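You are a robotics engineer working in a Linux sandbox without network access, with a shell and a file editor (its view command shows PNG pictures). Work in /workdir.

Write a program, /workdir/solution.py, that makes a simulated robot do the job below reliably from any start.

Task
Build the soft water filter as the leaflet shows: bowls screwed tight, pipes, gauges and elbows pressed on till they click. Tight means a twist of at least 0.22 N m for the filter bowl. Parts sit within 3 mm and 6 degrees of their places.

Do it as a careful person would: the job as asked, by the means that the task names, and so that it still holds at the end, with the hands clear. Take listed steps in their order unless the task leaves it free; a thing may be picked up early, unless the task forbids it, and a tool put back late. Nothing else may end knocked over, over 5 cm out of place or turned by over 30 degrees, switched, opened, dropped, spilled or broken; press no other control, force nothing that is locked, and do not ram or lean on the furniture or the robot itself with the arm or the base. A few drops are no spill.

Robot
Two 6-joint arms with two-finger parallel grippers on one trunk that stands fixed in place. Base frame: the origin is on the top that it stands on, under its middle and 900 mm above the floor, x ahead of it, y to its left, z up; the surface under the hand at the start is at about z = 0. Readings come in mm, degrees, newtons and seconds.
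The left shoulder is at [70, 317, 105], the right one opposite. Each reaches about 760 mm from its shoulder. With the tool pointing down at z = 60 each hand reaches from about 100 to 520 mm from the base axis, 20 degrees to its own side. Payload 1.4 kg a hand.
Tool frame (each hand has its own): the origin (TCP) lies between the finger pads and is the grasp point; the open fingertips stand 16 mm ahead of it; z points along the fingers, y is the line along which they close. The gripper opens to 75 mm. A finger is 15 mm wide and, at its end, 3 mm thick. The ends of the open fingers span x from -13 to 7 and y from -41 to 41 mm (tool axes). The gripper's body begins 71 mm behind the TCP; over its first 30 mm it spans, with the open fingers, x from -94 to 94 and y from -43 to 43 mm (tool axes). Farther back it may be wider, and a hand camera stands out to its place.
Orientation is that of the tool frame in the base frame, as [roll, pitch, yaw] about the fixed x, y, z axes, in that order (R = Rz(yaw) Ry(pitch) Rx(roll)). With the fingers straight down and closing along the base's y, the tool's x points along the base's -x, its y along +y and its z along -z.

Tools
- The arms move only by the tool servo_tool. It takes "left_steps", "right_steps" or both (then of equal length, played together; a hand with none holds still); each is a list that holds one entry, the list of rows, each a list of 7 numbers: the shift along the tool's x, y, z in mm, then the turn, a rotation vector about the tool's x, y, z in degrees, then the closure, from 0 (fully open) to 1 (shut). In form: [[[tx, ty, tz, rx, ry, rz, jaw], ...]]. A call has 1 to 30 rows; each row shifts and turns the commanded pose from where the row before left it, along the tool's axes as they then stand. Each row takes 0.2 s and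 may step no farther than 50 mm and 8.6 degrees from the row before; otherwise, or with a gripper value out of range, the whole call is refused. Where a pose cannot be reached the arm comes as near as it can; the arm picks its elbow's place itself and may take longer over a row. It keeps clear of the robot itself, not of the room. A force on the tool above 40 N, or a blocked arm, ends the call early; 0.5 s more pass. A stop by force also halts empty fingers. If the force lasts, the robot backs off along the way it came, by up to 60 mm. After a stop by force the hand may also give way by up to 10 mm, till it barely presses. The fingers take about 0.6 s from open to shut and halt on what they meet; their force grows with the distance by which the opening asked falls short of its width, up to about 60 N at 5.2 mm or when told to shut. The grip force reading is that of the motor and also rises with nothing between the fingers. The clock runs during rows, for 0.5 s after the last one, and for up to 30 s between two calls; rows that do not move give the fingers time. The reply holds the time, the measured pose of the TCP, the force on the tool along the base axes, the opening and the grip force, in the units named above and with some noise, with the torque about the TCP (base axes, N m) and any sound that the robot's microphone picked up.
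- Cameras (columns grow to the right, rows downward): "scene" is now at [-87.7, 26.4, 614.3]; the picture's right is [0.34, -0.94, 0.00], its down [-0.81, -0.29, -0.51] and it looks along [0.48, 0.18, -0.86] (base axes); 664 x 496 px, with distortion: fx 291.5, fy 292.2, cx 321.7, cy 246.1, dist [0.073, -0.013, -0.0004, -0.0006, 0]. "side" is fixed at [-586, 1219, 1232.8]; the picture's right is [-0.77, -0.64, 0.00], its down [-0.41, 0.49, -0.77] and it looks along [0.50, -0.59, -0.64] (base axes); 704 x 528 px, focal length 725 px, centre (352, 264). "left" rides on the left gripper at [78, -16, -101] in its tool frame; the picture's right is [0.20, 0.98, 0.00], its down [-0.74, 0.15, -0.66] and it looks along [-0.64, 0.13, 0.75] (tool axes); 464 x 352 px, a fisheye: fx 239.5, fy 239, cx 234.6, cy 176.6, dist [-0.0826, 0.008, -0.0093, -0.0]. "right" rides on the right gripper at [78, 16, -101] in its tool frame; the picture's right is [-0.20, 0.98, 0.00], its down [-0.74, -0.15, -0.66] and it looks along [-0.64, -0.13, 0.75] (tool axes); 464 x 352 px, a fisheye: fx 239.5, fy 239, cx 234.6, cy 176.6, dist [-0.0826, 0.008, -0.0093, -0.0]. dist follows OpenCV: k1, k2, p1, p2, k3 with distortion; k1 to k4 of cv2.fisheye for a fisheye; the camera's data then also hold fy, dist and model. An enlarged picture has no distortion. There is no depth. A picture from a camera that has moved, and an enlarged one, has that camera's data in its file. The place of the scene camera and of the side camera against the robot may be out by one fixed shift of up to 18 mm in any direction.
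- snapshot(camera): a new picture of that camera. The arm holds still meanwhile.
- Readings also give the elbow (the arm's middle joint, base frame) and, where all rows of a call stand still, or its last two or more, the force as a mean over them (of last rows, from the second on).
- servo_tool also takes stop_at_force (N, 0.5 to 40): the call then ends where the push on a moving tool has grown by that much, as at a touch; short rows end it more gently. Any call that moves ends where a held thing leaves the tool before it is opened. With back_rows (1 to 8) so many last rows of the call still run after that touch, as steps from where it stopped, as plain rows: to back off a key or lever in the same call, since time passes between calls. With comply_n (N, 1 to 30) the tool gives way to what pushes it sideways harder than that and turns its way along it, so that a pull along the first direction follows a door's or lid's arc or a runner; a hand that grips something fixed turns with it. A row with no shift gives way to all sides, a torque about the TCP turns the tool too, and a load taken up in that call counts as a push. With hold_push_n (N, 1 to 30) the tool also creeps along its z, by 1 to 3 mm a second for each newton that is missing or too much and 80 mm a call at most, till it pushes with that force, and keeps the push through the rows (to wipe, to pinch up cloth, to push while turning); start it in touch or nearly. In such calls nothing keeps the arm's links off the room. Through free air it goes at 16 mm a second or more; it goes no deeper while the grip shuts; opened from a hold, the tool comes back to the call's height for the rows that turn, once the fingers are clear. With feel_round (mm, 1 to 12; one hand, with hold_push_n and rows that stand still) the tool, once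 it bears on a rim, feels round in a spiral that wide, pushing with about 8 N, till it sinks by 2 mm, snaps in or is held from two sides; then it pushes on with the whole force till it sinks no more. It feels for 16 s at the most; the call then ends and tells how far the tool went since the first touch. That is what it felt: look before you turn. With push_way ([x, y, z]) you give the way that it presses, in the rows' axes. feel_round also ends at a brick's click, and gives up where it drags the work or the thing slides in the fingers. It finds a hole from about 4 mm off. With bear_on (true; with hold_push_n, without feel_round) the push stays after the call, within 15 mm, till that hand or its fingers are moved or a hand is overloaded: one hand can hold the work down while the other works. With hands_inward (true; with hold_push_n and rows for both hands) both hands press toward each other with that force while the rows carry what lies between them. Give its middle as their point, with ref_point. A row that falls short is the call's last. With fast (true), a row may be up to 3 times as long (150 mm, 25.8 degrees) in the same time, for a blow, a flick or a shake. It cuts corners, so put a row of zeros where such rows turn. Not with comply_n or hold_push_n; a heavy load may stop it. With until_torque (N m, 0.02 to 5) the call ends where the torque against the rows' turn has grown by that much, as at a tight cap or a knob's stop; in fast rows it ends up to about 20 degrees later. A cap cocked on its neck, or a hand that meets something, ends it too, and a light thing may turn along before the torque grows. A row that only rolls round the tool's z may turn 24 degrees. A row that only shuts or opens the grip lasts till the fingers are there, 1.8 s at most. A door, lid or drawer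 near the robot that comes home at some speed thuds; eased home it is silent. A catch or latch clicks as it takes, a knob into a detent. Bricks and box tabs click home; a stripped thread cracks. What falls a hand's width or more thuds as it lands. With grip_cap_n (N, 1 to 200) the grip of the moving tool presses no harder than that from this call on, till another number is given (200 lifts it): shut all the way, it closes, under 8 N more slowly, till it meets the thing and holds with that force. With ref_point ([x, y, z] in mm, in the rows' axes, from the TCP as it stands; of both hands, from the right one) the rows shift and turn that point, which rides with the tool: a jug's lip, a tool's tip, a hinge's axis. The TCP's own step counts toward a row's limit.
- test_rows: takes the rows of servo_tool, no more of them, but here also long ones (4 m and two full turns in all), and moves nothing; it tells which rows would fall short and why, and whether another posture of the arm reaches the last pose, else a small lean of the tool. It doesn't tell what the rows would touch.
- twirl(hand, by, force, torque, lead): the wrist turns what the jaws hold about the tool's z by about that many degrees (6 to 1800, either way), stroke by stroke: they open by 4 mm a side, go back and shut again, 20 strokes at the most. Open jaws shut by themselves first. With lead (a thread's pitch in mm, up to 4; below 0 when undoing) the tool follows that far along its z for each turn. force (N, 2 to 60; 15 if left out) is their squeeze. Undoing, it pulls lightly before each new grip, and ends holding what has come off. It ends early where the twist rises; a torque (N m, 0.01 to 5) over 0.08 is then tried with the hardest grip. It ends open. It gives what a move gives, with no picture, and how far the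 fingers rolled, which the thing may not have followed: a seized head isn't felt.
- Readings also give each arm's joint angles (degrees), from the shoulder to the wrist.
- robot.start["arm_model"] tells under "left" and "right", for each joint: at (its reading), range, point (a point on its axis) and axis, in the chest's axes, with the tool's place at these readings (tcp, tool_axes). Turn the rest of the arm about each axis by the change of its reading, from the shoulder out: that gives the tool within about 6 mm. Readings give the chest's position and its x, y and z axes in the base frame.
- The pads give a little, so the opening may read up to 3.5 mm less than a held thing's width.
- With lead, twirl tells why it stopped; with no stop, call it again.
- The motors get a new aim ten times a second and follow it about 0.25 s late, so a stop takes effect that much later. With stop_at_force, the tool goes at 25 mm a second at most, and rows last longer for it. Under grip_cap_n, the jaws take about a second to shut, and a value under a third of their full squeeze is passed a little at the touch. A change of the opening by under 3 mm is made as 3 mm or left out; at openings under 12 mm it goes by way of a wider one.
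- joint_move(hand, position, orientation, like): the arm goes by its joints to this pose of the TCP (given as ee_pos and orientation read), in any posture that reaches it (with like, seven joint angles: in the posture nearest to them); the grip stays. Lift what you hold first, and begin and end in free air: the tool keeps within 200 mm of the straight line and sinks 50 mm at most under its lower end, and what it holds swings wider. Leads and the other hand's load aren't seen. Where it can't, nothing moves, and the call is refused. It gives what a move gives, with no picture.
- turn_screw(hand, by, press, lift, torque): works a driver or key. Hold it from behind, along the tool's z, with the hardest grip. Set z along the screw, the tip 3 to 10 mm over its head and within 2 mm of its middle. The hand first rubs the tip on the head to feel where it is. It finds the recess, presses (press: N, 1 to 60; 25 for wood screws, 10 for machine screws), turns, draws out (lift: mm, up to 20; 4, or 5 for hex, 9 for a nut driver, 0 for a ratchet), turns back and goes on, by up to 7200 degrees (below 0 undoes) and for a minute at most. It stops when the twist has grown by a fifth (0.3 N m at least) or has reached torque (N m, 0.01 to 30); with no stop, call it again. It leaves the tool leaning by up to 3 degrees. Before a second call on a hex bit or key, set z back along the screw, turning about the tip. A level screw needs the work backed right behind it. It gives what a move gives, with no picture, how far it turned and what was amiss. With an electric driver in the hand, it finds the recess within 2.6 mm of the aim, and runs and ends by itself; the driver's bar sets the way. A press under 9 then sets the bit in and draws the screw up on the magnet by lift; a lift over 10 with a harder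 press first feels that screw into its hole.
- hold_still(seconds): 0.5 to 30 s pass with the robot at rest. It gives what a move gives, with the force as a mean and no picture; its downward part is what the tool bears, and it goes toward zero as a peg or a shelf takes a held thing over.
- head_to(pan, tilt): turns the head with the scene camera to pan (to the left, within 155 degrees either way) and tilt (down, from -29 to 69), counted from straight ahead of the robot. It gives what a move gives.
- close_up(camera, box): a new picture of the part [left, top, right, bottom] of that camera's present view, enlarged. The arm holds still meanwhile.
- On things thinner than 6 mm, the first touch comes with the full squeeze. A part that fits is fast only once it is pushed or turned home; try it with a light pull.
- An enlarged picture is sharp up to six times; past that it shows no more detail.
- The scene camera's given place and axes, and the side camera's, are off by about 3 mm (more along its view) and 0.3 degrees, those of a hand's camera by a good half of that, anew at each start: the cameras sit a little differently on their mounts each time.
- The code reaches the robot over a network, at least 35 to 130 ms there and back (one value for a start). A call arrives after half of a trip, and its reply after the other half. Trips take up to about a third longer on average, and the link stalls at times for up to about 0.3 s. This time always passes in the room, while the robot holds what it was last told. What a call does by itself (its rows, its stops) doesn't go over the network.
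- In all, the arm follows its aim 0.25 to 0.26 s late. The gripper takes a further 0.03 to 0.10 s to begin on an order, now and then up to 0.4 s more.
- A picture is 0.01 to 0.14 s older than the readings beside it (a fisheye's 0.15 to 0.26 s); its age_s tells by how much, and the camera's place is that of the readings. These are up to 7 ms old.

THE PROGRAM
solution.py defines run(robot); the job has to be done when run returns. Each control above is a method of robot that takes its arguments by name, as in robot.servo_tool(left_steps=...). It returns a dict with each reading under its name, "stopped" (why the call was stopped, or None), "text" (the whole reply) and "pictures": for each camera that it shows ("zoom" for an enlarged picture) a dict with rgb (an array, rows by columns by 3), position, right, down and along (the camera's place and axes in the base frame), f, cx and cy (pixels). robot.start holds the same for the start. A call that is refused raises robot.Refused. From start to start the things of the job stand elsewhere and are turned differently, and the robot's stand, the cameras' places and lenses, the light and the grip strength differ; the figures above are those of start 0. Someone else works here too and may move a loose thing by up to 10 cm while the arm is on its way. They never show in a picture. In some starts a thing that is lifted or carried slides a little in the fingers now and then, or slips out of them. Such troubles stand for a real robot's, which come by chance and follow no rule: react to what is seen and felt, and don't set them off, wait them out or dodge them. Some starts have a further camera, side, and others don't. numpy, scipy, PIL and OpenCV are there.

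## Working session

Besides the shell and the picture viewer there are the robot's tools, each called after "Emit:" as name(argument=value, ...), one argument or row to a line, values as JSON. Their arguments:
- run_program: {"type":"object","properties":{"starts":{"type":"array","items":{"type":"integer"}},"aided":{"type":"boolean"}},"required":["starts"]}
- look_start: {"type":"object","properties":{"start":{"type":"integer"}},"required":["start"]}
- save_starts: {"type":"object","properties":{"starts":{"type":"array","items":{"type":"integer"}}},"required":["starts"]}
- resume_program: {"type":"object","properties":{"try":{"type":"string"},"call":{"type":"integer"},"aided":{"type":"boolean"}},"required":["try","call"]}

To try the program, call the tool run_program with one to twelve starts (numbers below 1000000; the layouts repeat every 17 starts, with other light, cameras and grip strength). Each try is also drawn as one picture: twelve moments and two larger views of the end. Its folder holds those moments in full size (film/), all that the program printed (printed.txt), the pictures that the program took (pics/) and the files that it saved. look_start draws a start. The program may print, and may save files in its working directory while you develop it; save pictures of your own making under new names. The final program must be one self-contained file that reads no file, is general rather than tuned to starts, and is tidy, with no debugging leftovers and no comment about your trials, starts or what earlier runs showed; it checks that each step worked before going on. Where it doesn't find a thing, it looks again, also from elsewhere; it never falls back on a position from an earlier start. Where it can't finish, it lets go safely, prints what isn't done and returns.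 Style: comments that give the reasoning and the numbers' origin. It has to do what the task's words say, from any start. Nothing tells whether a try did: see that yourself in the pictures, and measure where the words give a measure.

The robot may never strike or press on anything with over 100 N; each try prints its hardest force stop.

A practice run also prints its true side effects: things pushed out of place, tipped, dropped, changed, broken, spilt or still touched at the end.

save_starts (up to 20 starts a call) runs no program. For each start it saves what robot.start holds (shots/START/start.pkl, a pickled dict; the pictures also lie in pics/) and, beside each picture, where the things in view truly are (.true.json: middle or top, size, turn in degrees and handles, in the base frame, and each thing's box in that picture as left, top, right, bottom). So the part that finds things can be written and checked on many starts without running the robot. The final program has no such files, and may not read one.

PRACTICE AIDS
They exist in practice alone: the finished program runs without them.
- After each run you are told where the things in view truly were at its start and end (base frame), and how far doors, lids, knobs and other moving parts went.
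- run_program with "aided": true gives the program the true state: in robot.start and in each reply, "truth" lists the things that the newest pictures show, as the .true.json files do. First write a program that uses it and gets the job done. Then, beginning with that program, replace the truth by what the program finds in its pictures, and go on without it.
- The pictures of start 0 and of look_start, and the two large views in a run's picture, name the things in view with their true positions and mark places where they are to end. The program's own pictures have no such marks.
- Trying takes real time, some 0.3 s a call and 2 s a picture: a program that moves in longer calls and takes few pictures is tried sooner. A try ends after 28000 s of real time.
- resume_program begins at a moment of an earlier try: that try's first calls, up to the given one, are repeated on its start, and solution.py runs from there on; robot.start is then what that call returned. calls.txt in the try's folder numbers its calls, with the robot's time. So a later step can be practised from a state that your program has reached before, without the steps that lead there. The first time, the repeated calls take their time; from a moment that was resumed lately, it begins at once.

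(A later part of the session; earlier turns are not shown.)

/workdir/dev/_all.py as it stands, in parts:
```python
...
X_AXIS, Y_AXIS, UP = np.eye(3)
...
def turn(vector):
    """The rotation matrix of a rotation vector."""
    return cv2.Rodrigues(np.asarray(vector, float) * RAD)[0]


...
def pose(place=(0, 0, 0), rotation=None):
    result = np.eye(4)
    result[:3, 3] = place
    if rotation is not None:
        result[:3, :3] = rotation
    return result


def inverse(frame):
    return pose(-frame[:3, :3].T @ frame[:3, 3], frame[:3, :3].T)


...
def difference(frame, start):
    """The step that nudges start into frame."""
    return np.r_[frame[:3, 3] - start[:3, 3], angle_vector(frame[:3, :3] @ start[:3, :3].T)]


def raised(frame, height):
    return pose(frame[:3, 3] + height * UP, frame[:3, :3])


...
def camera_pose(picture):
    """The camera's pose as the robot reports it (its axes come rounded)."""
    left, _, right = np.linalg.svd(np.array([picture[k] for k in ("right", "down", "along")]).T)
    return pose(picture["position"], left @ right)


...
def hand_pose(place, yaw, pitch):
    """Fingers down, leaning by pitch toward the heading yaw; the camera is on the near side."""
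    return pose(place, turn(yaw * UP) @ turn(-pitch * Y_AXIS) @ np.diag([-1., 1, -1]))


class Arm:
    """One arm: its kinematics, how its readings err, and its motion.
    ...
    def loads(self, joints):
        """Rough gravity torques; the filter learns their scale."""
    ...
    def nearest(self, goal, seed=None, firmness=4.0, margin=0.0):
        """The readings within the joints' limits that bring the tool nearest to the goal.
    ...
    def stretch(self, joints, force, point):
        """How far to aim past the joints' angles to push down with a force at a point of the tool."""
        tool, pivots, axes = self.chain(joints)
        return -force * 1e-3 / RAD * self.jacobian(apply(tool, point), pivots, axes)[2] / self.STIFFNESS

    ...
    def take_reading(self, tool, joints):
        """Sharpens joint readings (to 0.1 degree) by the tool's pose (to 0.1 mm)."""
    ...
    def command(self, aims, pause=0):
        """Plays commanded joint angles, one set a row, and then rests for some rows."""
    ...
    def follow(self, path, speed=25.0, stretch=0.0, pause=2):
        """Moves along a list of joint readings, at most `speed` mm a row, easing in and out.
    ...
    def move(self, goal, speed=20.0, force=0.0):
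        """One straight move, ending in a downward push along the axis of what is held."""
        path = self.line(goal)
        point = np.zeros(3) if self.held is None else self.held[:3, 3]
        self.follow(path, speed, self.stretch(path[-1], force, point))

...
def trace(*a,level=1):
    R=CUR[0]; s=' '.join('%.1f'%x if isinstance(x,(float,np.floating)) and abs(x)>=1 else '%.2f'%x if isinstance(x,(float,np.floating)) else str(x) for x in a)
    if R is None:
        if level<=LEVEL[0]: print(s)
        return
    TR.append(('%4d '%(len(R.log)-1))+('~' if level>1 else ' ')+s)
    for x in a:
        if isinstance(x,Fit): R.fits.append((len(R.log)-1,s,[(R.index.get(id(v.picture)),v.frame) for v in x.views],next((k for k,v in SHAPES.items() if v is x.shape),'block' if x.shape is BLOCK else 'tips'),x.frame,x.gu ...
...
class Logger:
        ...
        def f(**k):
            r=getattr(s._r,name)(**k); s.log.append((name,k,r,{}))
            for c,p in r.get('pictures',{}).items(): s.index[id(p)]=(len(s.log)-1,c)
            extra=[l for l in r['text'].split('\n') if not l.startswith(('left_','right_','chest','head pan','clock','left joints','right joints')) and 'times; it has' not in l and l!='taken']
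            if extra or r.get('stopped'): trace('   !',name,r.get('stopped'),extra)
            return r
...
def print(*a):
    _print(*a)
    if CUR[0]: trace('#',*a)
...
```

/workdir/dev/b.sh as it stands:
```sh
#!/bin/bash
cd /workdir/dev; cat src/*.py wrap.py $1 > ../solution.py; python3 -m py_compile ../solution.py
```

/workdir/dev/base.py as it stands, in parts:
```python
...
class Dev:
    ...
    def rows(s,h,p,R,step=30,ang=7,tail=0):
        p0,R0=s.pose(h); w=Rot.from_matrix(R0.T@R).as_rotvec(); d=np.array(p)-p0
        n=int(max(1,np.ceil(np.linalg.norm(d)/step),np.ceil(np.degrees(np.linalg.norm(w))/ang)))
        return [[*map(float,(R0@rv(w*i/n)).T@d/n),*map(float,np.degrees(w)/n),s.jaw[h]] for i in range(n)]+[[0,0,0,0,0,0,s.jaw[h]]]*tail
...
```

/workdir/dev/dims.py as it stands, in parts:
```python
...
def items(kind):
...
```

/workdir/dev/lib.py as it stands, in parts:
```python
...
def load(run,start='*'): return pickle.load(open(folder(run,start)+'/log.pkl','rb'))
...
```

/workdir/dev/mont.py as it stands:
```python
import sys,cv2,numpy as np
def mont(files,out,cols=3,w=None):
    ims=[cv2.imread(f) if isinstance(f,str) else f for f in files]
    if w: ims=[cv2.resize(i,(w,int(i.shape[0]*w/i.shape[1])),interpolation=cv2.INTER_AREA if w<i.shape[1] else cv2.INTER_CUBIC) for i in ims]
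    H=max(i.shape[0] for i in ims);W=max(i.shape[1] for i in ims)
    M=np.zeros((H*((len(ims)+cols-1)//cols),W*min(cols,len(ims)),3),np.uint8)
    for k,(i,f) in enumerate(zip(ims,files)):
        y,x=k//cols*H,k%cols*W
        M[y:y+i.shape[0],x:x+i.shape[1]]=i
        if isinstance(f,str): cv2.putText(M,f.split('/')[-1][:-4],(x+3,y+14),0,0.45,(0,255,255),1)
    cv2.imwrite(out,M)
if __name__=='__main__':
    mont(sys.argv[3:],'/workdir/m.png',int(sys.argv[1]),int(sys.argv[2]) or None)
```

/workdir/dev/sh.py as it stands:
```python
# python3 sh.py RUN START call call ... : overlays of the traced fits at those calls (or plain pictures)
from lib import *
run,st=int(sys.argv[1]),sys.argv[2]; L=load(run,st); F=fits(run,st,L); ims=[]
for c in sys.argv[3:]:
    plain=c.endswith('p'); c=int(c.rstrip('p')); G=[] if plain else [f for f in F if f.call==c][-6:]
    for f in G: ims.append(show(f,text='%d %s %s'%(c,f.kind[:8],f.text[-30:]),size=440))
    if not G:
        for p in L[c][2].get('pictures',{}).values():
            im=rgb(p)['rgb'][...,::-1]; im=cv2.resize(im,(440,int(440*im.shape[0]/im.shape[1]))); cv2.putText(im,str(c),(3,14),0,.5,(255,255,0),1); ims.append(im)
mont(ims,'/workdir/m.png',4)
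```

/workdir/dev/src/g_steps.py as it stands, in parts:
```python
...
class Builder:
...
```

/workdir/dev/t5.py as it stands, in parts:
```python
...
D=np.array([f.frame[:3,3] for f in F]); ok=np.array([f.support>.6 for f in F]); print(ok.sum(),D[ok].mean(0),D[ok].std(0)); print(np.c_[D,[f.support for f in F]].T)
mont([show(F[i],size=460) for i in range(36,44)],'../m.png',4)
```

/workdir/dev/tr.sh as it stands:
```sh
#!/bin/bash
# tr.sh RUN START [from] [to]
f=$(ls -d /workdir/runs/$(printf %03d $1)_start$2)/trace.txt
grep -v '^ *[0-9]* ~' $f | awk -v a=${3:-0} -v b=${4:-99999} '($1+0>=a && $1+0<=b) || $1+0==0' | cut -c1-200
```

```bash
cd /workdir/dev; cat > lg.py <<'E'
# lg.py RUN START from to : per-call readings
from lib import *
L=load(int(sys.argv[1]),sys.argv[2])
for i in range(int(sys.argv[3]),min(len(L),int(sys.argv[4])+1)):
    n,k,r,_=L[i]
    if n!='servo_tool': print(i,n); continue
    s='left' if 'left_steps' in k else 'right'; rows=np.array(k[s+'_steps'][0])
    print(i,s[0],len(rows),rows[:,:6].sum(0),r[s+'_ee_pos'],np.array(r[s+'_joint angles'])[[0,1,3,4,5,6]],r[s+'_force'],r[s+'_width'])
E
python3 lg.py 20 20 735 751; python3 lg.py 20 20 138 150;./tr.sh 20 20 118 155 | cut -c1-160; python3 -c "
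from lib import *
L=load(20,'20'); print(np.array(L[0][2]['arm_model']['left']['range']))"
```

```text
735 l 4 [-12.5  -1.9 -21.8   0.3  -0.9  -0.1] [438.1, 568.3, 108.4] [-36.3  23.5  82.7  42.7  86.4  -4.1] [-1.2, 0.0, -1.6] 54.1
736 l 25 [ 109.5 -254.  -160.4   15.8    1.4   25.1] [361.5, 267.8, 206.9] [  6.  -10.   97.6  61.4  91.8   7.2] [0.5, -0.2, -0.4] 54.1
737 snapshot
738 close_up
739 l 4 [ 0.7  1.1 11.5  0.9  1.2  0. ] [365.5, 268.1, 202.0] [ 5.7 -9.4 98.3 60.1 91.4  7.1] [-0.4, -1.3, 0.3] 54.1
740 l 3 [ 3.1  0.4 -1.1 -0.1  0.8  0. ] [365.3, 268.7, 200.7] [ 5.5 -9.3 98.3 60.1 91.1  6.9] [0.1, -0.3, 0.5] 54.1
741 l 3 [-0.  -0.4  0.  -0.1 -0.  -0.6] [365.3, 268.5, 200.4] [ 5.5 -9.2 98.3 60.2 91.2  7.2] [-1.0, -0.2, -0.9] 54.1
742 l 3 [ 0.   0.4 -0.   0.1  0.   0.6] [364.9, 268.6, 199.7] [ 5.4 -9.1 98.3 60.3 90.9  6.9] [-0.6, -0.7, -0.1] 54.1
743 l 3 [-0.4  0.6 -1.3 -0.7 -0.3 -0.3] [364.9, 268.7, 199.9] [ 5.5 -9.2 98.3 60.3 91.2  7. ] [0.9, 0.0, 0.7] 54.1
744 snapshot
745 close_up
746 l 3 [ 0.3 -0.5  1.4  0.7  0.5  0.3] [364.9, 268.7, 199.7] [ 5.4 -9.2 98.4 60.3 91.1  7. ] [0.1, 0.0, 0.1] 54.1
747 l 4 [-0.  -0.2  0.  -0.   0.  -0.2] [364.6, 269.1, 197.5] [ 5.2 -8.8 98.4 60.5 90.8  6.9] [-0.1, -0.5, -0.7] 54.1
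748 l 4 [-1.  -0.4 -5.4 -0.4 -1.1  0.4] [363.2, 268.5, 201.4] [ 5.5 -9.6 98.4 60.6 91.   7. ] [1.0, 0.6, -0.6] 54.1
749 l 3 [ 1.   0.8  5.4  0.3  1.1 -0.3] [363.2, 269.3, 201.0] [ 5.3 -9.5 98.4 60.5 90.9  6.9] [-0.1, -0.6, -0.2] 54.1
750 l 3 [ 0.1 -0.9  0.  -0.3 -0.   0.3] [363.7, 268.5, 198.5] [ 5.6 -9.  98.4 60.6 91.2  7. ] [-1.9, 0.2, -1.5] 54.1
751 l 5 [ -6.2  -0.6 -13.7  -0.1   0.5  -0.1] [361.3, 269.2, 210.0] [ 5.5 -8.3 94.9 64.  91.2  7. ] [-0.5, -0.1, -2.3] 54.1
138 r 7 [13.7 -3.1 15.7  0.7  1.3  0.3] [369.2, 168.8, 60.5] [56.4 56.4 37.7 58.2 88.6 -2.8] [0.1, 1.5, 3.7] 50.8
139 r 5 [-20.2   1.1 -30.2  -0.7  -1.7  -0.3] [370.9, 170.8, 90.8] [56.3 62.7 18.6 70.1 88.4 -2.9] [0.3, 1.6, -0.3] 50.8
140 snapshot
141 close_up
142 r 4 [0. 0. 0. 0. 0. 0.] [370.3, 169.9, 88.2] [56.3 62.7 19.1 70.1 88.4 -2.9] [-0.2, 0.3, 0.6] 50.8
143 r 7 [ 9.6  2.5 11.3  8.5  1.5 12.9] [367.8, 166.6, 74.0] [57.7 61.3 24.8 67.8 96.7 11.5] [-1.3, -1.5, -0.3] 50.8
144 snapshot
145 r 5 [-6.   4.8 -1.9 -0.9 -1.9 -0.1] [368.5, 171.9, 72.5] [57.9 61.2 25.7 66.  96.6 11.5] [0.2, -0.4, -0.6] 50.8
146 r 3 [-0.4 -3.3  0.3  0.5 -0.1 -0.2] [369.8, 171.1, 68.4] [57.8 60.2 28.5 64.2 96.9 11.5] [0.5, 0.7, -0.7] 50.8
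147 r 4 [ 4.   2.9  3.7 -0.7  1.  -0. ] [368.4, 171.3, 71.0] [57.9 60.6 27.  65.3 96.5 11.4] [-0.5, -1.6, 0.1] 50.8
148 r 3 [-4.9 -2.7 -2.5  0.7 -1.1  0.6] [369.4, 172.2, 68.5] [57.8 60.1 28.7 63.9 96.7 11.6] [0.4, 0.4, 0.4] 50.8
149 r 4 [ 4.6 -0.7  2.8 -0.1  1.  -0.8] [368.7, 170.2, 67.9] [57.8 60.1 28.7 64.4 96.7 11.2] [-0.2, 0.1, -0.4] 50.8
150 r 4 [0. 0. 0. 0. 0. 0.] [369.6, 171.0, 72.8] [57.8 60.9 26.2 65.8 96.6 11.2] [-1.2, -1.3, -0.2] 63.7
 119    block right [-0.1  0.5  0.2 -0.  -0.   0. ] s0.90 c0.90 v0.71 q0.84 n333
 120    held ring [ 0.  -0.1 -0.1 -0.2 -0.2  0.1] [ 0.9 26.3 12.5] s0.99 c0.94 v0.77 q0.95 n98
 120    offset [ 0.8 -0.8  0.5]
 125    lowered [-0.4 -0.3  1.5]
 128    block right [-0.2  0.2  0.2 -0.  -0.  -0. ] s0.91 c0.88 v0.71 q0.83 n329
 129    review [1.9 1.2 4.3] 11.9 0.43 s0.80 c0.91 v0.43 q0.64 n44
 132    block right [ 0.7 -0.9 -0.9  0.   0.1 -0.2] s0.94 c0.89 v0.66 q0.87 n326
 138    flattened [-1.5 -2.2  1.7] [0.1, 1.5, 3.7]
 140    block right [-0.7 -2.1 -4.8 -0.6  0.4 -0.1] s0.97 c0.93 v0.65 q0.92 n330
 141    askew? [2.2 3.6 4.8] 1.9 s0.67 c0.57 v0.50 q0.47 n43 0.51
 141    review [2.2 3.6 4.8] 1.9 0.20 s0.67 c0.57 v0.50 q0.47 n43
 144    block right [-1.   2.9  2.8  0.3 -0.2  0.2] s0.95 c0.94 v0.73 q0.91 n325
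 149  # carbon sealing ring: the right hand does not get to its place
 153    block right [ 1.9 -0.9  0.9  0.1 -0.1 -0.2] s0.92 c0.94 v0.66 q0.88 n313
 154    askew? [ 0.7  1.2 -0.3] 1.1 s0.82 c0.98 v0.30 q0.49 n32 0.68
 154    review [ 0.7  1.2 -0.3] 1.1 0.21 s0.82 c0.98 v0.30 q0.49 n32
 155    checkpoint resin sealing ring 155
 155  SEAT resin sealing ring right [ 431.1 -235.7   18.5] pitch 30 yaw 15.0 45.0 cost 0.52 1.7 3.1
[[-148.  173.]
 [ -88.  118.]
 [   0.    0.]
 [   2.  175.]
 [ -88.   88.]
 [   2.  178.]
 [-118.  118.]]
```

```bash
cd /workdir/dev; cat > t21.py <<'E'
from lib import *
np.set_printoptions(precision=2,suppress=True)
for st in ('20','22'):
    L=load(20,st); last={}
    for i,(n,k,r,_) in enumerate(L):
        if n=='servo_tool':
            s='left' if 'left_steps' in k else 'right'; rows=np.array(k[s+'_steps'][0])
            if not rows[:,:6].any() and rows[0,6]<.9 and i<330:
                p=last; print(st,i,s[0],np.array(r[s+'_ee_pos'])-p[s+'_ee_pos'],(np.array(r[s+'_joint angles'])-p[s+'_joint angles'])[[0,1,3,4,5,6]],'elbow',r[s+'_joint angles'][3],p[s+'_width'],r[s+'_width'])
        if 'left_ee_pos' in r: last=r
E
python3 t21.py; cat t14.py | head -40
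```

```text
20 48 l [-0.3  0.8 -1.6] [ 0.   0.   0.3 -0.2  0.   0.1] elbow 51.4 75.0 20.9
20 74 l [-2.9  3.9  1.1] [-0.1 -0.2  0.1  0.7  1.  -0.3] elbow 111.3 3.0 16.1
20 78 l [-2.2  2.9  1.9] [-0.1 -0.3 -0.1  0.6  0.6 -0.3] elbow 111.1 16.1 51.1
20 93 r [-0.1  0.1 -1.3] [ 0.   0.3  0.1 -0.1  0.   0. ] elbow 133.5 75.0 21.2
20 126 r [ 3.2 -1.7  1.4] [-0.1  0.1 -0.4  0.   0.8 -0.3] elbow 31.4 3.9 16.8
20 130 r [ 2.9 -1.9 -0.9] [-0.1 -0.4  1.1 -1.   0.7 -0.1] elbow 31.8 16.8 50.6
20 142 r [-0.6 -0.9 -2.6] [0.  0.  0.5 0.  0.  0. ] elbow 19.1 50.8 50.8
20 150 r [0.9 0.8 4.9] [ 0.   0.8 -2.5  1.4 -0.1  0. ] elbow 26.2 50.8 63.7
20 157 r [-0.5  0.8 -2.6] [ 0.   0.2  0.3 -0.4 -0.2  0.1] elbow 113.2 63.7 20.7
20 185 r [-0.3  2.3  0.7] [ 0.2 -0.1  0.1 -0.4 -0.1  0. ] elbow 78.2 3.2 16.3
20 193 l [-0.2 -0.9 -0.7] [ 0.2 -0.1  0.2 -0.1  0.   0. ] elbow 105.4 51.1 54.1
20 222 l [-0.1  0.  -0.1] [0.  0.  0.1 0.  0.  0.1] elbow 88.1 35.6 48.5
20 228 l [-0.9 -0.4 -0.3] [ 0.  -0.4  0.7 -0.5  0.1  0. ] elbow 71.2 48.5 52.7
20 249 l [-0.7  0.2 -1.9] [ 0.  -0.3  0.8 -0.6  0.   0. ] elbow 94.1 37.0 49.9
20 255 l [-0.2  0.  -1.1] [ 0.   0.   0.2 -0.1  0.   0. ] elbow 96.5 49.9 52.9
20 294 l [-0.2  0.  -0.5] [ 0.   0.1  0.1 -0.1  0.   0. ] elbow 106.4 36.8 49.7
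20 300 l [-0.9 -0.5  0.9] [ 0.  -0.5  0.5 -0.3  0.   0. ] elbow 66.1 49.7 72.7
22 53 l [-0.5  0.4 -0.1] [0.  0.  0.  0.2 0.  0.2] elbow 60.8 75.0 20.7
22 81 l [-0.7 -0.1 -1.5] [ 0.   0.4 -0.1  0.2 -0.1  0.2] elbow 112.0 4.6 17.5
22 88 r [-0.3  0.3 -1.2] [ 0.1  0.4  0.   0.   0.1 -0.1] elbow 137.1 75.0 21.2
22 120 r [-0.2  0.1  0. ] [0. 0. 0. 0. 0. 0.] elbow 32.5 3.7 16.8
22 126 r [-0.7  0.3 -1.1] [ 0.   0.1  0.2  0.  -0.1  0. ] elbow 117.8 16.8 20.7
22 160 r [-2.8  3.3  1.6] [ 0.   0.   0.  -0.3 -1.3  0.6] elbow 82.0 3.2 16.2
22 164 r [-10.3   9.4   5.2] [ 0.8  0.  -0.5 -0.2 -2.4  0.3] elbow 81.4 16.3 51.2
22 180 l [-0.6 -0.3 -0.7] [ 0.  -0.1  0.3 -0.2  0.1 -0.1] elbow 107.3 17.7 52.5
22 201 l [ 0.6 -0.2 -0.5] [ 0.1 -0.1  0.3 -0.5  0.2  0. ] elbow 95.2 36.9 50.0
22 207 l [-0.4  0.2 -0.5] [-0.1 -0.2  0.5 -0.4 -0.1  0. ] elbow 71.7 50.0 52.9
22 229 l [ 0.   0.3 -0.1] [0.  0.  0.  0.  0.  0.1] elbow 98.3 37.1 50.0
22 235 l [-0.2  0.3 -0.2] [-0.1  0.   0.   0.  -0.2  0. ] elbow 97.6 50.0 53.0
22 256 l [-0.1 -0.1 -0.3] [0.  0.1 0.  0.  0.  0. ] elbow 109.6 36.7 49.6
22 262 l [-0.3 -0.1  0.2] [ 0.  -0.3  0.4 -0.3  0.   0. ] elbow 69.4 49.6 72.8
22 295 l [0.1 0.2 0.1] [0. 0. 0. 0. 0. 0.] elbow 79.2 54.1 67.2
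22 299 l [0.  0.4 1.1] [-0.1 -0.1 -0.2  0.2  0.   0. ] elbow 74.2 67.2 70.0
22 316 l [ 0.1 -0.1  0.1] [0. 0. 0. 0. 0. 0.] elbow 79.3 54.1 67.0
22 319 l [-0.3  0.7  0. ] [-0.1  0.  -0.1  0.2 -0.2  0. ] elbow 79.2 67.0 70.0
from lib import *
def lags(run,st,side):
    L=load(run,st)
    class Rb: pass
    R=Rb(); R.start=L[0][2]; a=Arm(R,side); cmd=a.rest_tool.copy(); cj=a.joints.copy(); out=[]; q=a.joints.copy()
    for i,(n,k,r,_) in enumerate(L):
        if n=='servo_tool' and side+'_steps' in k:
            c0=cj.copy(); 
            for row in k[side+'_steps'][0]:
                cmd=cmd@pose(row[:3],turn(row[3:6])); cj=a.nearest(cmd,cj)
            ro,pi,ya=r[side+'_orientation']; T=pose(r[side+'_ee_pos'],turn(ya*UP)@turn(pi*Y_AXIS)@turn(ro*X_AXIS))
            a.take_reading(T,np.array(r[side+'_joint angles'])[a.JOINTS])
            if r['stopped']: cmd=T; cj=a.joints.copy()
            out.append((i,cj-c0,a.joints-q,cj-a.joints,len(k[side+'_steps'][0]))); q=a.joints.copy()
    return out
if __name__=='__main__':
    np.set_printoptions(precision=2,formatter={'float':lambda x:'%6.2f'%x})
    for i,dc,dq,lag,n in lags(int(sys.argv[1]),sys.argv[2],sys.argv[3]):
        if int(sys.argv[4])<=i<=int(sys.argv[5]): print(i,n,'dcmd',dc,'dq',dq,'lag',lag)
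```

```bash
cd /workdir/dev; for s in 20 21 22 23; do grep "lowered \[\|review\|flattened\|SEAT\|askew" ../runs/020_start$s/trace.txt | awk '/cartridge/{exit} {print}' | cut -c1-110; echo; done; python3 sh.py 20 20 77 89 129 141 154 188
```

```text
  45  SEAT sediment sealing ring left [ 330.8 -150.5   18.5] pitch 22 yaw -45.0 30.0 cost 0.16 1.6 2.9
  73    lowered [ 0.2 -0.  -0.2]
  77    review [3.3 1.4 5.6] 9.3 0.37 s0.86 c0.87 v0.33 q0.51 n36
  86    flattened [-0.3  0.1  1.6] [0.5, 0.7, 6.0]
  89    review [-0.2  1.   0. ] 0.83 -0.38 s1.00 c0.87 v0.41 q0.75 n53
  90  SEAT carbon sealing ring right [ 331.  -235.6   18.5] pitch 30 yaw 15.0 60.0 cost 0.52 1.6 2.7
 125    lowered [-0.4 -0.3  1.5]
 129    review [1.9 1.2 4.3] 11.9 0.43 s0.80 c0.91 v0.43 q0.64 n44
 138    flattened [-1.5 -2.2  1.7] [0.1, 1.5, 3.7]
 141    askew? [2.2 3.6 4.8] 1.9 s0.67 c0.57 v0.50 q0.47 n43 0.51
 141    review [2.2 3.6 4.8] 1.9 0.20 s0.67 c0.57 v0.50 q0.47 n43
 154    askew? [ 0.7  1.2 -0.3] 1.1 s0.82 c0.98 v0.30 q0.49 n32 0.68
 154    review [ 0.7  1.2 -0.3] 1.1 0.21 s0.82 c0.98 v0.30 q0.49 n32
 155  SEAT resin sealing ring right [ 431.1 -235.7   18.5] pitch 30 yaw 15.0 45.0 cost 0.52 1.7 3.1
 184    lowered [-0.6  0.2  0.9]
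 188    review [-0.6  1.3 -0.3] 0.16 0.00 s0.82 c0.96 v0.48 q0.77 n51

  45  SEAT sediment sealing ring left [ 331.2 -166.6   22.1] pitch 22 yaw -45.0 29.9 cost 0.16 1.6 2.9
  82    lowered [0.3 0.5 1.7]
  86    askew? [ 0.9  1.1 13.8] 10.7 s0.97 c0.92 v0.60 q0.92 n75 0.43
  86    review [ 0.9  1.1 13.8] 10.7 0.39 s0.97 c0.92 v0.60 q0.92 n75
  95    flattened [-0.2  0.5  1.2] [1.3, 0.1, 6.6]
  98    askew? [0.7 0.3 3.1] 12.9 s0.58 c0.37 v0.41 q0.26 n30 0.44
  98    review [0.7 0.3 3.1] 12.9 -0.12 s0.58 c0.37 v0.41 q0.26 n30
 105    flattened [ 0.1 -0.7  1.1] [0.6, -0.9, 6.9]
 108    review [ 0.7  0.1 -0.4] 1.7 -0.40 s0.92 c0.80 v0.38 q0.60 n45
 109  SEAT carbon sealing ring right [ 331.1 -251.7   22.1] pitch 30 yaw 15.0 59.9 cost 0.52 1.6 2.7
 146    lowered [0.5 1.1 2.5]
 150    askew? [ 1.4  0.4 -0.6] 0.29 s0.72 c0.90 v0.42 q0.57 n39 0.74
 150    review [ 1.3  0.2 -0.5] 0.19 0.00 s0.74 c0.91 v0.45 q0.61 n42
 151  SEAT resin sealing ring right [ 431.3 -252.    22.1] pitch 30 yaw 15.0 44.9 cost 0.52 1.7 3.1
 178    lowered [-0.2 -0.1  0.4]
 182    review [-0.1  1.5 -0.5] 0.69 -0.00 s0.85 c0.96 v0.48 q0.79 n52

  50  SEAT sediment sealing ring left [ 324.5 -133.7   15.6] pitch 22 yaw -30.0 30.0 cost 0.16 1.6 2.8
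  80    lowered [-0.   0.2  1. ]
  84    review [-0.3  0.4 -0.1] 0.87 -0.00 s0.94 c0.93 v0.41 q0.74 n50
  85  SEAT carbon sealing ring right [ 324.4 -219.    15.6] pitch 30 yaw 15.0 60.0 cost 0.52 1.6 2.7
 119    lowered [0.7 0.1 3.1]
 123    review [ 0.2  1.1 -0.7] 0.25 -0.00 s0.82 c0.95 v0.40 q0.63 n42
 124  SEAT resin sealing ring right [ 424.8 -219.2   15.6] pitch 30 yaw 15.0 45.0 cost 0.52 1.7 3.1
 159    lowered [-0.6  0.1  0.2]
 163    askew? [-0.4  1.  11.3] 11.4 s0.97 c0.98 v0.46 q0.88 n57 0.41
 163    review [-0.4  1.  11.3] 11.4 0.57 s0.97 c0.98 v0.46 q0.88 n57
 172    flattened [-1.  -0.9  0.7] [1.0, 0.2, 2.1]
 175    askew? [-0.7  0.8 -0.5] 0.63 s0.98 c0.80 v0.44 q0.74 n55 0.53
 175    review [-0.7  0.8 -0.5] 0.63 0.01 s0.98 c0.80 v0.44 q0.74 n55

  50  SEAT sediment sealing ring left [ 337.9 -149.9   19.7] pitch 22 yaw -45.0 29.7 cost 0.16 1.6 2.9
  80    lowered [-0.5  0.3  0.7]
  84    review [ 1.2 -0.6 -0.3] 0.88 -0.00 s0.92 c0.75 v0.38 q0.58 n45
  85  SEAT carbon sealing ring right [ 337.5 -235.4   19.7] pitch 30 yaw 15.0 59.7 cost 0.52 1.6 2.7
 120    lowered [ 0.5 -1.4  1.1]
 124    review [ 0.9 -0.1 -0.4] 0.25 0.00 s0.98 c0.94 v0.46 q0.87 n58
 125  SEAT resin sealing ring right [ 437.8 -235.8   19.7] pitch 30 yaw 0.00 44.7 cost 0.52 1.8 3.1
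 161    lowered [ 0.4 -0.3  2.9]
 165    review [ 0.5  0.7 -0.7] 0.55 0.00 s0.92 c0.99 v0.38 q0.68 n44
```

View /workdir/m.png

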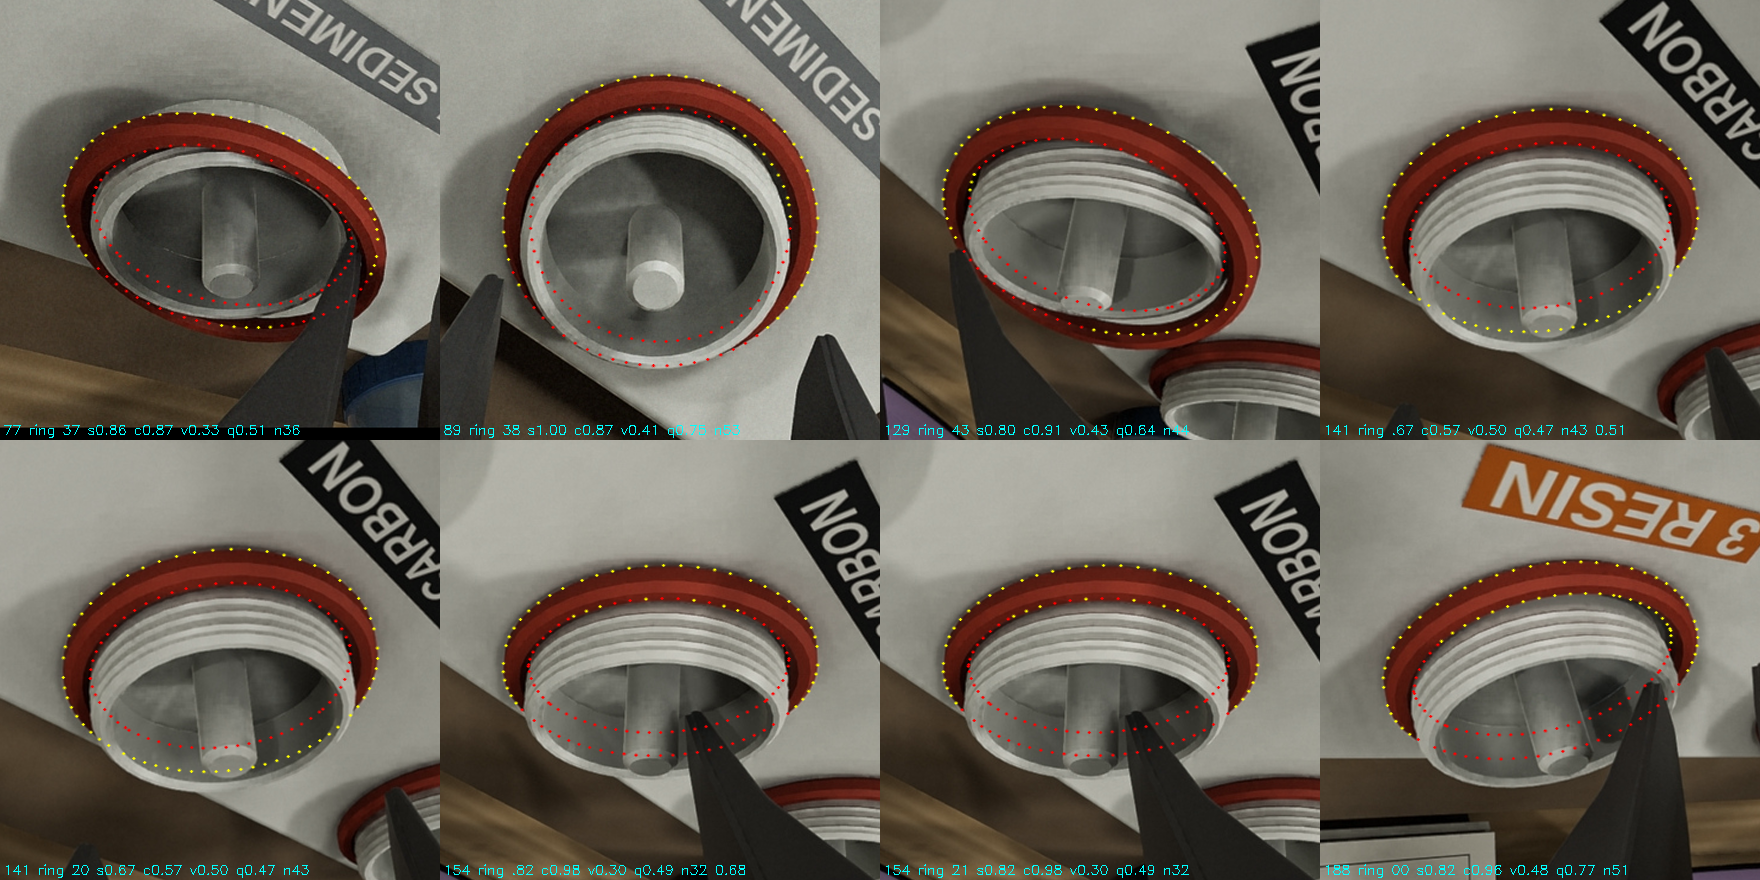

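```bash
cd /workdir/dev; cat > t22.py <<'E'
from lib import *
import re
def data(run,st,side,L):
    class Rb: pass
    R=Rb(); R.start=L[0][2]; a=Arm(R,side); cmd=a.rest_tool.copy(); cj=a.joints.copy(); out=[]; q=a.joints.copy()
    for i,(n,k,r,_) in enumerate(L):
        if n=='servo_tool' and side+'_steps' in k:
            path=[cj.copy()]; q=a.joints.copy()
            for row in k[side+'_steps'][0]:
                cmd=cmd@pose(row[:3],turn(row[3:6]))
                if any(row[:6]): cj=a.nearest(cmd,cj)
                path.append(cj)
            ro,pi,ya=r[side+'_orientation']; T=pose(r[side+'_ee_pos'],turn(ya*UP)@turn(pi*Y_AXIS)@turn(ro*X_AXIS))
            a.take_reading(T,np.array(r[side+'_joint angles'])[a.JOINTS])
            if r['stopped']: cmd=T; cj=a.joints.copy()
            out.append(dict(i=i,kind='move',path=np.array(path),q0=q,q=a.joints.copy(),w=r[side+'_width'],g=r[side+'_grasp_force'],z=T[2,3],t=r['clock'],unit=a.stretch(a.joints,1,np.array([0,0,30.])),loads=a.loads(a.joints),F=r[side+'_force'],T=T))
        elif n in('snapshot','close_up') and k['camera']==side:
            p=list(r['pictures'].values())[0]; q=a.joints.copy(); T=camera_pose(p)@inverse(a.read_mount); a.take_reading(T,a.joints)
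            out.append(dict(i=i,kind='pic',q0=q,q=a.joints.copy(),T=T,age=p.get('age_s'),t=r.get('clock')))
    return out
if __name__=='__main__':
    D={}
    for st in sys.argv[2:]:
        L=load(int(sys.argv[1]),st)
        for s in('left','right'): D[st,s]=data(0,st,s,L)
    pickle.dump(D,open('lag.pkl','wb'))
E
python3 t22.py 20 20 21 22 23; cat > t23.py <<'E'
import pickle,numpy as np, matplotlib; matplotlib.use('Agg'); import matplotlib.pyplot as plt
D=pickle.load(open('lag.pkl','rb'))
fig,ax=plt.subplots(2,6,figsize=(19,8))
for (st,s),d in D.items():
    for e in d:
        if e['kind']!='move': continue
        held=e['g']>20 and e['w']>50
        if e['g']>5 and not (held and e['z']>165): continue
        if not held and e['z']<95: continue
        P=e['path']; dq=e['q']-e['q0']
        for j in range(6):
            dp=np.diff(P[:,j]); mv=dp[np.abs(dp)>.02]
            if len(mv) and abs(dq[j])>.3 and (np.sign(mv[-3:])==np.sign(dq[j])).all():
                e.setdefault('ok',[]).append(j); ax[int(held),j].plot(np.sign(dq[j])*np.log1p(abs(dq[j])),P[-1,j]-e['q'][j],'.',ms=3,color='C%d'%(int(st)-20))
for a in ax.ravel(): a.set_ylim(-1.6,1.6); a.grid()
plt.tight_layout(); plt.savefig('../m.png',dpi=90)
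for (st,s),d in D.items():
    m=[(np.linalg.norm(e['T'][:3,3]-p['T'][:3,3]),e['i'],round(e['q'][2])) for p,e in zip(d,d[1:]) if e['kind']=='pic']
    print(st,s,np.percentile([x[0] for x in m],[50,90,97]).round(2),[(round(float(a),1),b,c) for a,b,c in sorted(m)[-4:]])
E
python3 t23.py
```

```text
Traceback (most recent call last):
  File "/workdir/dev/t23.py", line 1, in <module>
    import pickle,numpy as np, matplotlib; matplotlib.use('Agg'); import matplotlib.pyplot as plt
    ^^^^^^^^^^^^^^^^^^^^^^^^^^^^^^^^^^^^^
ModuleNotFoundError: No module named 'matplotlib'
```

View /workdir/m.png

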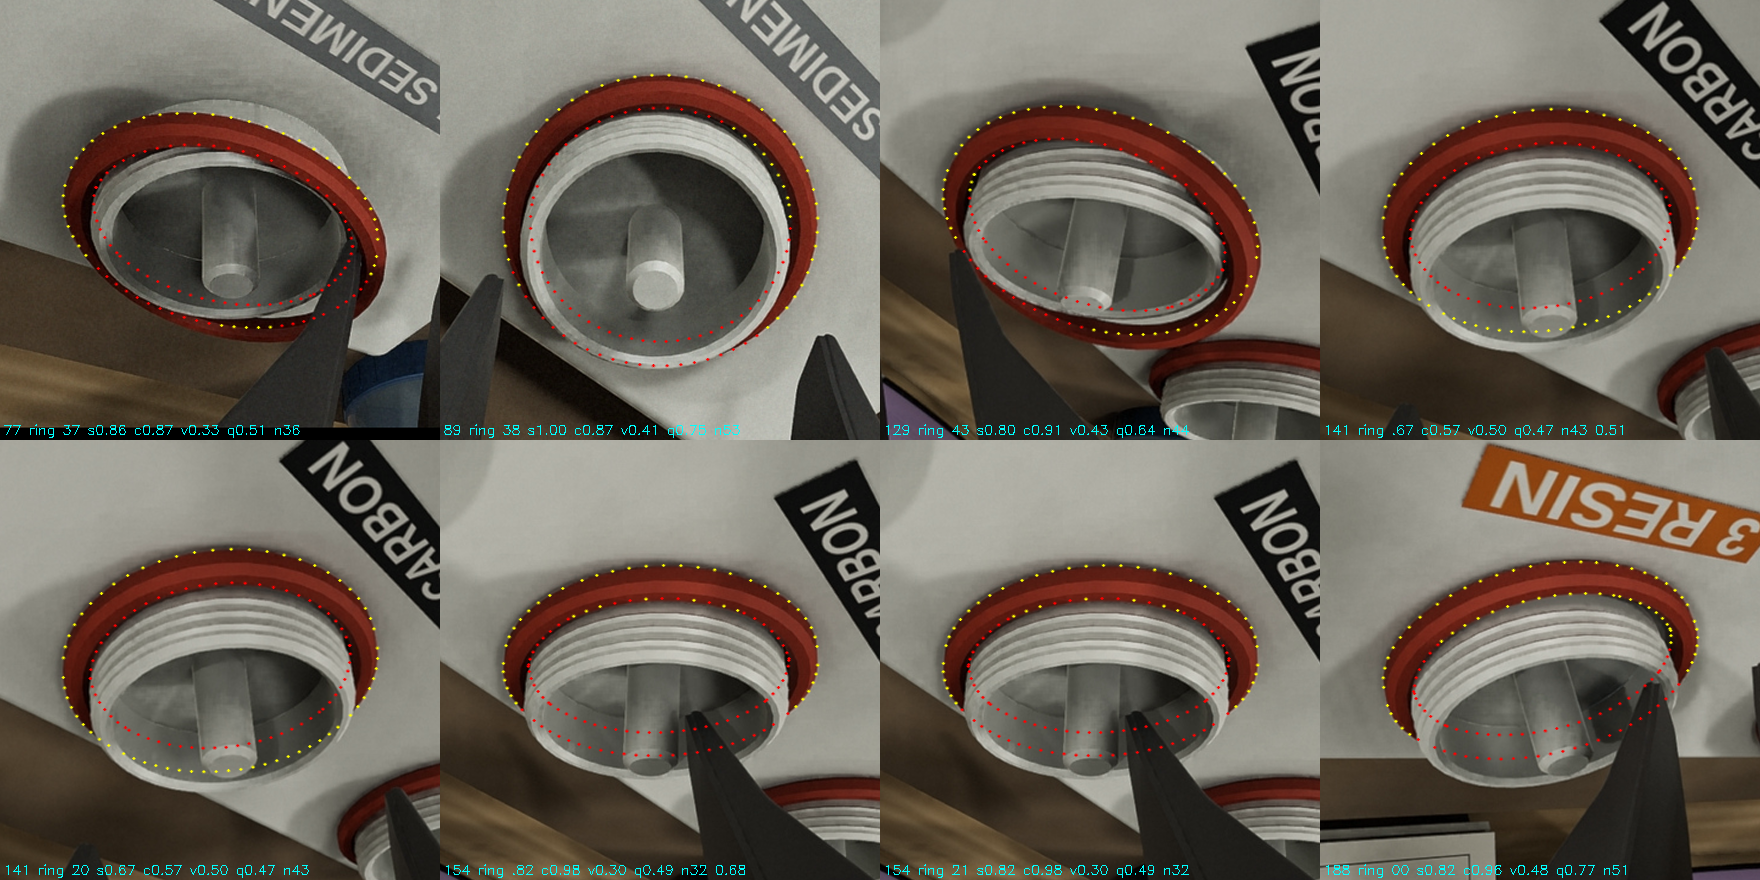

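```bash
cd /workdir/dev; cat > t23.py <<'E'
import pickle,numpy as np
np.set_printoptions(precision=2,suppress=True,linewidth=200)
D=pickle.load(open('lag.pkl','rb'))
for (st,s),d in D.items():
  for H in (0,1):
    R=[[] for _ in range(6)]
    for e in d:
        if e['kind']!='move': continue
        held=e['g']>20 and e['w']>50 and e['z']>165
        if held!=H or (not H and (e['g']>5 or e['z']<95)): continue
        P=e['path']; dq=e['q']-e['q0']
        for j in range(6):
            dp=np.diff(P[:,j]); mv=dp[np.abs(dp)>.02]
            if len(mv) and abs(dq[j])>.15 and (np.sign(mv[-2:])==np.sign(dq[j])).all(): R[j].append((np.sign(dq[j]),P[-1,j]-e['q'][j]))
    if min(map(len,R))<3: continue
    o=[]
    for r in R:
        r=np.array(r); p,m=r[r[:,0]>0,1],r[r[:,0]<0,1]
        o.append('%5.2f+-%.2f(%.2f)'%((np.median(p)+np.median(m))/2,(np.median(p)-np.median(m))/2,1.5*np.median(np.abs(np.r_[p-np.median(p),m-np.median(m)]))))
    print(st,s[0],H,len(R[1]),*o)
for (st,s),d in D.items():
    m=[(np.linalg.norm(e['T'][:3,3]-p['T'][:3,3]),e['i'],round(e['q'][2])) for p,e in zip(d,d[1:]) if e['kind']=='pic']
    print(st,s,np.percentile([x[0] for x in m],[50,90,97]).round(2),[(round(float(a),1),b,c) for a,b,c in sorted(m)[-4:]])
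for e in D['20','left']:
    if 735<e['i']<752 and e['kind']=='move': print(e['i'],'dq',e['q']-e['q0'],'lag',e['path'][-1]-e['q'],e['unit'])
E
python3 t23.py 2>&1 | grep -v Warn
```

```text
  return _methods._mean(a, axis=axis, dtype=dtype,
  ret = ret.dtype.type(ret / rcount)
20 l 0 39  0.04+-0.11(0.10)  0.18+-0.60(0.12) -0.61+-0.36(0.70)  0.51+-0.49(0.47)  0.06+-0.31(0.12)  0.02+-0.27(0.22)
20 l 1 22  0.02+-0.12(0.10)  0.22+-0.61(0.31) -1.47+-0.84(0.55)  0.56+-0.45(0.34) -0.12+-0.28(0.20) -0.09+-0.19(0.10)
20 r 0 8  0.05+-0.23(0.13) -0.13+-0.63(0.20) -0.03+-0.51(0.23) -0.07+-0.31(0.14) -0.03+-0.03(0.24) -0.13+-0.23(0.15)
21 l 0 66 -0.16+-0.30(0.29) -0.17+-0.66(0.29)  0.03+-0.50(0.42) -0.10+-0.33(0.40) -0.00+-0.25(0.16) -0.07+-0.32(0.25)
21 l 1 10 -0.04+-0.14(0.08) -0.28+-0.49(0.28) -0.10+-0.44(0.35) -0.03+-0.34(0.32) -0.13+-0.24(0.18) -0.29+-0.39(0.33)
21 r 0 6 -0.02+-0.07(0.13) -0.03+-0.64(0.38) -0.02+-0.83(0.26) -0.06+-0.65(0.21) -0.09+-0.28(0.19) -0.04+--0.00(0.22)
22 l 0 64  0.12+-0.15(0.15) -0.29+-0.63(0.37)  0.43+-0.74(0.42) -0.43+-0.30(0.36)  0.07+-0.43(0.12)  0.28+-0.40(0.24)
22 l 1 8  0.29+-0.06(0.05)   nan+-nan(0.19)  0.22+-1.14(0.40)   nan+-nan(0.32)  0.19+-0.26(0.14)  0.11+-0.35(0.19)
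22 r 0 8 -0.04+-0.25(0.12) -0.14+-0.48(0.17) -0.20+-0.42(0.33)  0.03+-0.54(0.15) -0.17+-0.13(0.19)  0.03+-0.26(0.21)
23 l 0 46 -0.20+-0.20(0.26)  0.07+-0.49(0.29) -0.03+-0.49(0.34) -0.50+-0.23(0.51) -0.04+-0.31(0.18) -0.14+-0.15(0.19)
23 l 1 7 -0.42+-0.21(0.30)  0.01+-0.66(0.46)  0.23+-0.71(0.50) -1.14+-0.09(0.18) -0.08+-0.23(0.10) -0.45+-0.09(0.26)
23 r 0 6 -0.12+-0.29(0.18) -0.32+-0.64(0.19)  0.08+-0.63(0.24) -0.13+-0.42(0.13) -0.11+-0.11(0.29) -0.31+-0.23(0.14)
20 left [0.2  0.6  0.77] [(0.8, 266, 104), (0.8, 311, 75), (0.8, 39, 86), (0.9, 301, 66)]
20 right [0.45 0.83 1.12] [(0.8, 128, 31), (0.9, 18, 60), (1.1, 153, 34), (2.8, 140, 19)]
21 left [0.19 0.46 0.55] [(0.7, 311, 68), (0.8, 272, 59), (0.8, 275, 62), (0.8, 278, 69)]
21 right [0.73 1.15 1.28] [(1.2, 167, 79), (1.2, 15, 64), (1.2, 181, 82), (1.4, 22, 96)]
22 left [0.22 0.65 1.01] [(1.1, 402, 80), (1.1, 565, 91), (1.1, 454, 83), (1.2, 448, 73)]
22 right [0.49 0.87 1.28] [(0.9, 151, 80), (1.1, 122, 33), (1.3, 113, 32), (1.4, 18, 66)]
23 left [0.24 0.84 1.11] [(1.1, 389, 74), (1.1, 321, 68), (1.2, 700, 87), (1.2, 604, 86)]
23 right [0.39 0.76 0.79] [(0.8, 123, 32), (0.8, 148, 76), (0.8, 22, 100), (0.8, 18, 62)]
736 dq [ 42.3  -33.41  14.84  18.63   5.42  11.31] lag [ 0.07 -0.1  -1.31  0.35  0.37  0.16] [ 0.    0.21  0.25  0.58 -0.   -0.01]
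739 dq [-0.4   0.56  0.71 -1.28 -0.38 -0.15] lag [-0.56  0.86 -1.24  0.4  -0.77 -0.53] [ 0.    0.22  0.25  0.58  0.   -0.01]
740 dq [-0.23  0.14  0.09  0.05 -0.29 -0.25] lag [-0.33  0.73 -1.44  1.23 -0.48 -0.28] [ 0.    0.22  0.25  0.58  0.01 -0.01]
741 dq [ 0.03  0.08 -0.03  0.06  0.07  0.29] lag [-0.28  0.65 -1.41  1.17 -0.35  0.08] [ 0.    0.22  0.25  0.57  0.01 -0.01]
742 dq [-0.1   0.08  0.03  0.1  -0.22 -0.25] lag [-0.26  0.57 -1.44  1.07 -0.32 -0.32] [ 0.    0.22  0.25  0.57  0.01 -0.01]
743 dq [ 0.08 -0.02 -0.02  0.02  0.19  0.07] lag [-0.09  0.34 -1.42  1.05  0.3   0.11] [ 0.    0.22  0.25  0.57  0.01 -0.01]
746 dq [-0.05 -0.02  0.03 -0.03 -0.04 -0.07] lag [-0.38  0.76 -1.64  1.24 -0.56 -0.4 ] [ 0.    0.22  0.25  0.57  0.01 -0.01]
747 dq [-0.23  0.36  0.02  0.21 -0.3  -0.01] lag [-0.15  0.41 -1.66  1.03 -0.26 -0.2 ] [ 0.    0.22  0.24  0.55  0.01 -0.01]
748 dq [ 0.26 -0.73 -0.06  0.08  0.23  0.02] lag [ 0.11  0.1  -1.6   0.95  0.35 -0.18] [ 0.    0.21  0.25  0.57  0.01 -0.01]
749 dq [-0.21  0.04  0.04  0.   -0.12 -0.03] lag [-0.2   1.1  -1.64  0.95 -0.23 -0.23] [ 0.    0.21  0.25  0.57  0.01 -0.01]
750 dq [ 0.31  0.49 -0.01  0.07  0.33  0.06] lag [-0.09  0.61 -1.63  0.88 -0.06 -0.2 ] [ 0.    0.21  0.24  0.56  0.01 -0.01]
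751 dq [-0.12  0.72 -3.51  3.39 -0.09 -0.05] lag [ 0.06  1.07 -2.86  1.6   0.04 -0.02] [ 0.    0.21  0.24  0.54  0.01 -0.01]
```

```bash
cd /workdir/dev; cat > t24.py <<'E'
from lib import *
np.set_printoptions(precision=1,suppress=True,linewidth=200)
L=load(20,sys.argv[1]); side='left'
def rd(r):
    ro,pi,ya=r[side+'_orientation']; return pose(r[side+'_ee_pos'],turn(ya*UP)@turn(pi*Y_AXIS)@turn(ro*X_AXIS))
for dec in (9,2,1):
    cmd=rd(L[0][2]); out=[]; n=0
    for i,(nm,k,r,_) in enumerate(L):
        if nm=='servo_tool' and side+'_steps' in k:
            for row in np.round(k[side+'_steps'][0],dec): cmd=cmd@pose(row[:3],turn(row[3:6])); n+=1
            if r['stopped']: cmd=rd(r); print('stop',i)
            out.append((i,difference(cmd,rd(r))))
    print(dec,n)
    if dec!=2:
      for c in range(0,len(out)-20,len(out)//14): print('  ',out[c][0],np.median([d for _,d in out[c:c+len(out)//14]],0))
print(set(l[:60] for e in L for l in e[2]['text'].split('\n') if not l.startswith(('left_','right_','chest','head pan','clock','left joints','right joints')) and 'times; it' not in l))
E
python3 t24.py 22
```

```text
9 5870
   1 [-0.5 -0.3  0.5 -0.  -0.2  0. ]
   250 [-0.7  0.1 -2.4  0.2  0.1 -0.2]
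   354 [-0.9  0.1 -5.2  0.3  0.1 -0.3]
   450 [-1.6 -0.3 -3.2  0.1  0.  -0.2]
   550 [-2.2 -0.6 -2.2  0.2 -0.  -0.1]
   649 [-2.2 -1.7 -0.1  0.3 -0.5  0.2]
   751 [-3.3 -1.5 -1.4 -0.  -0.1 -0.1]
   843 [-2.6 -1.8 -1.8  0.1 -0.2  0.2]
   951 [-2.9 -1.2 -1.5  0.2 -0.2  0.2]
   1059 [-3.9 -1.  -2.3  0.2 -0.   0.3]
   1165 [-3.5 -0.6 -2.5  0.2 -0.3  0.3]
   1271 [-5.7 -1.2 -2.4  0.2  0.3  0.2]
   1377 [-6.5 -1.1 -2.   0.2  0.4  0.2]
   1485 [-6.8 -1.7 -2.2  0.1  0.3  0.2]
2 5870
1 5870
   1 [ 0.6  0.3  2.1 -0.2 -0.5 -0.1]
   250 [-2.8  0.5  0.9 -0.2  0.8 -0.7]
   354 [-3.3  1.1  0.  -1.2  0.9 -0.5]
   450 [-2.8  0.1 -4.5 -2.1  0.4  0.3]
   550 [-3.1 -0.2 -5.3 -3.   0.1  1. ]
   649 [-3.2 -0.2 -5.7 -3.1 -0.8  1.5]
   751 [-3.6 -1.1 -6.6 -4.5 -0.9  0.9]
   843 [-1.3 -6.6 -5.5 -4.8 -1.8  1.2]
   951 [-1.1 -6.5 -4.1 -5.  -1.9  1.2]
   1059 [-1.8 -6.7 -4.6 -5.3 -1.7  1. ]
   1165 [-0.7 -6.2 -4.5 -5.5 -1.4  1. ]
   1271 [-2.4 -6.4 -4.8 -5.5 -0.8  1. ]
   1377 [-2.5 -6.2 -4.8 -5.3 -0.7  1.3]
   1485 [-1.7 -6.5 -4.6 -5.2 -0.9  1.3]
{'taken'}
```

```bash
cd /workdir/dev; cat > x5.py <<'E'
def main(R):
    B=Builder(R); a=B.bench.arms[0]; np.set_printoptions(precision=2,formatter={'float':lambda x:'%5.2f'%x})
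    a.move(raised(a.tool,70)); a.follow([a.nearest(hand_pose((300,300,190),0,25))])
    def st(tag): trace(tag,'%.1f'%a.reading['clock'],'q',a.joints-q0,'lag',a.lag,a.reading['left_force'])
    q0=a.joints.copy(); s=np.array([1,-1,1,-1,1,1.])
    a.command([q0+3*s]); st('step')
    for _ in range(5): a.command([a.joints+a.lag]); st('wait')
    R.hold_still(seconds=5); a.command([a.joints+a.lag]); st('long')
    a.command([a.joints]); st('relax')
    for _ in range(2): a.command([a.joints+a.lag]); st('wait')
    for _ in range(12): a.command([a.joints+a.lag-.1*s],1); st('back')
    for _ in range(14): a.command([a.joints+a.lag+.1*s],1); st('fwd ')
E
./b.sh x5.py
```

```text
(no output)
```

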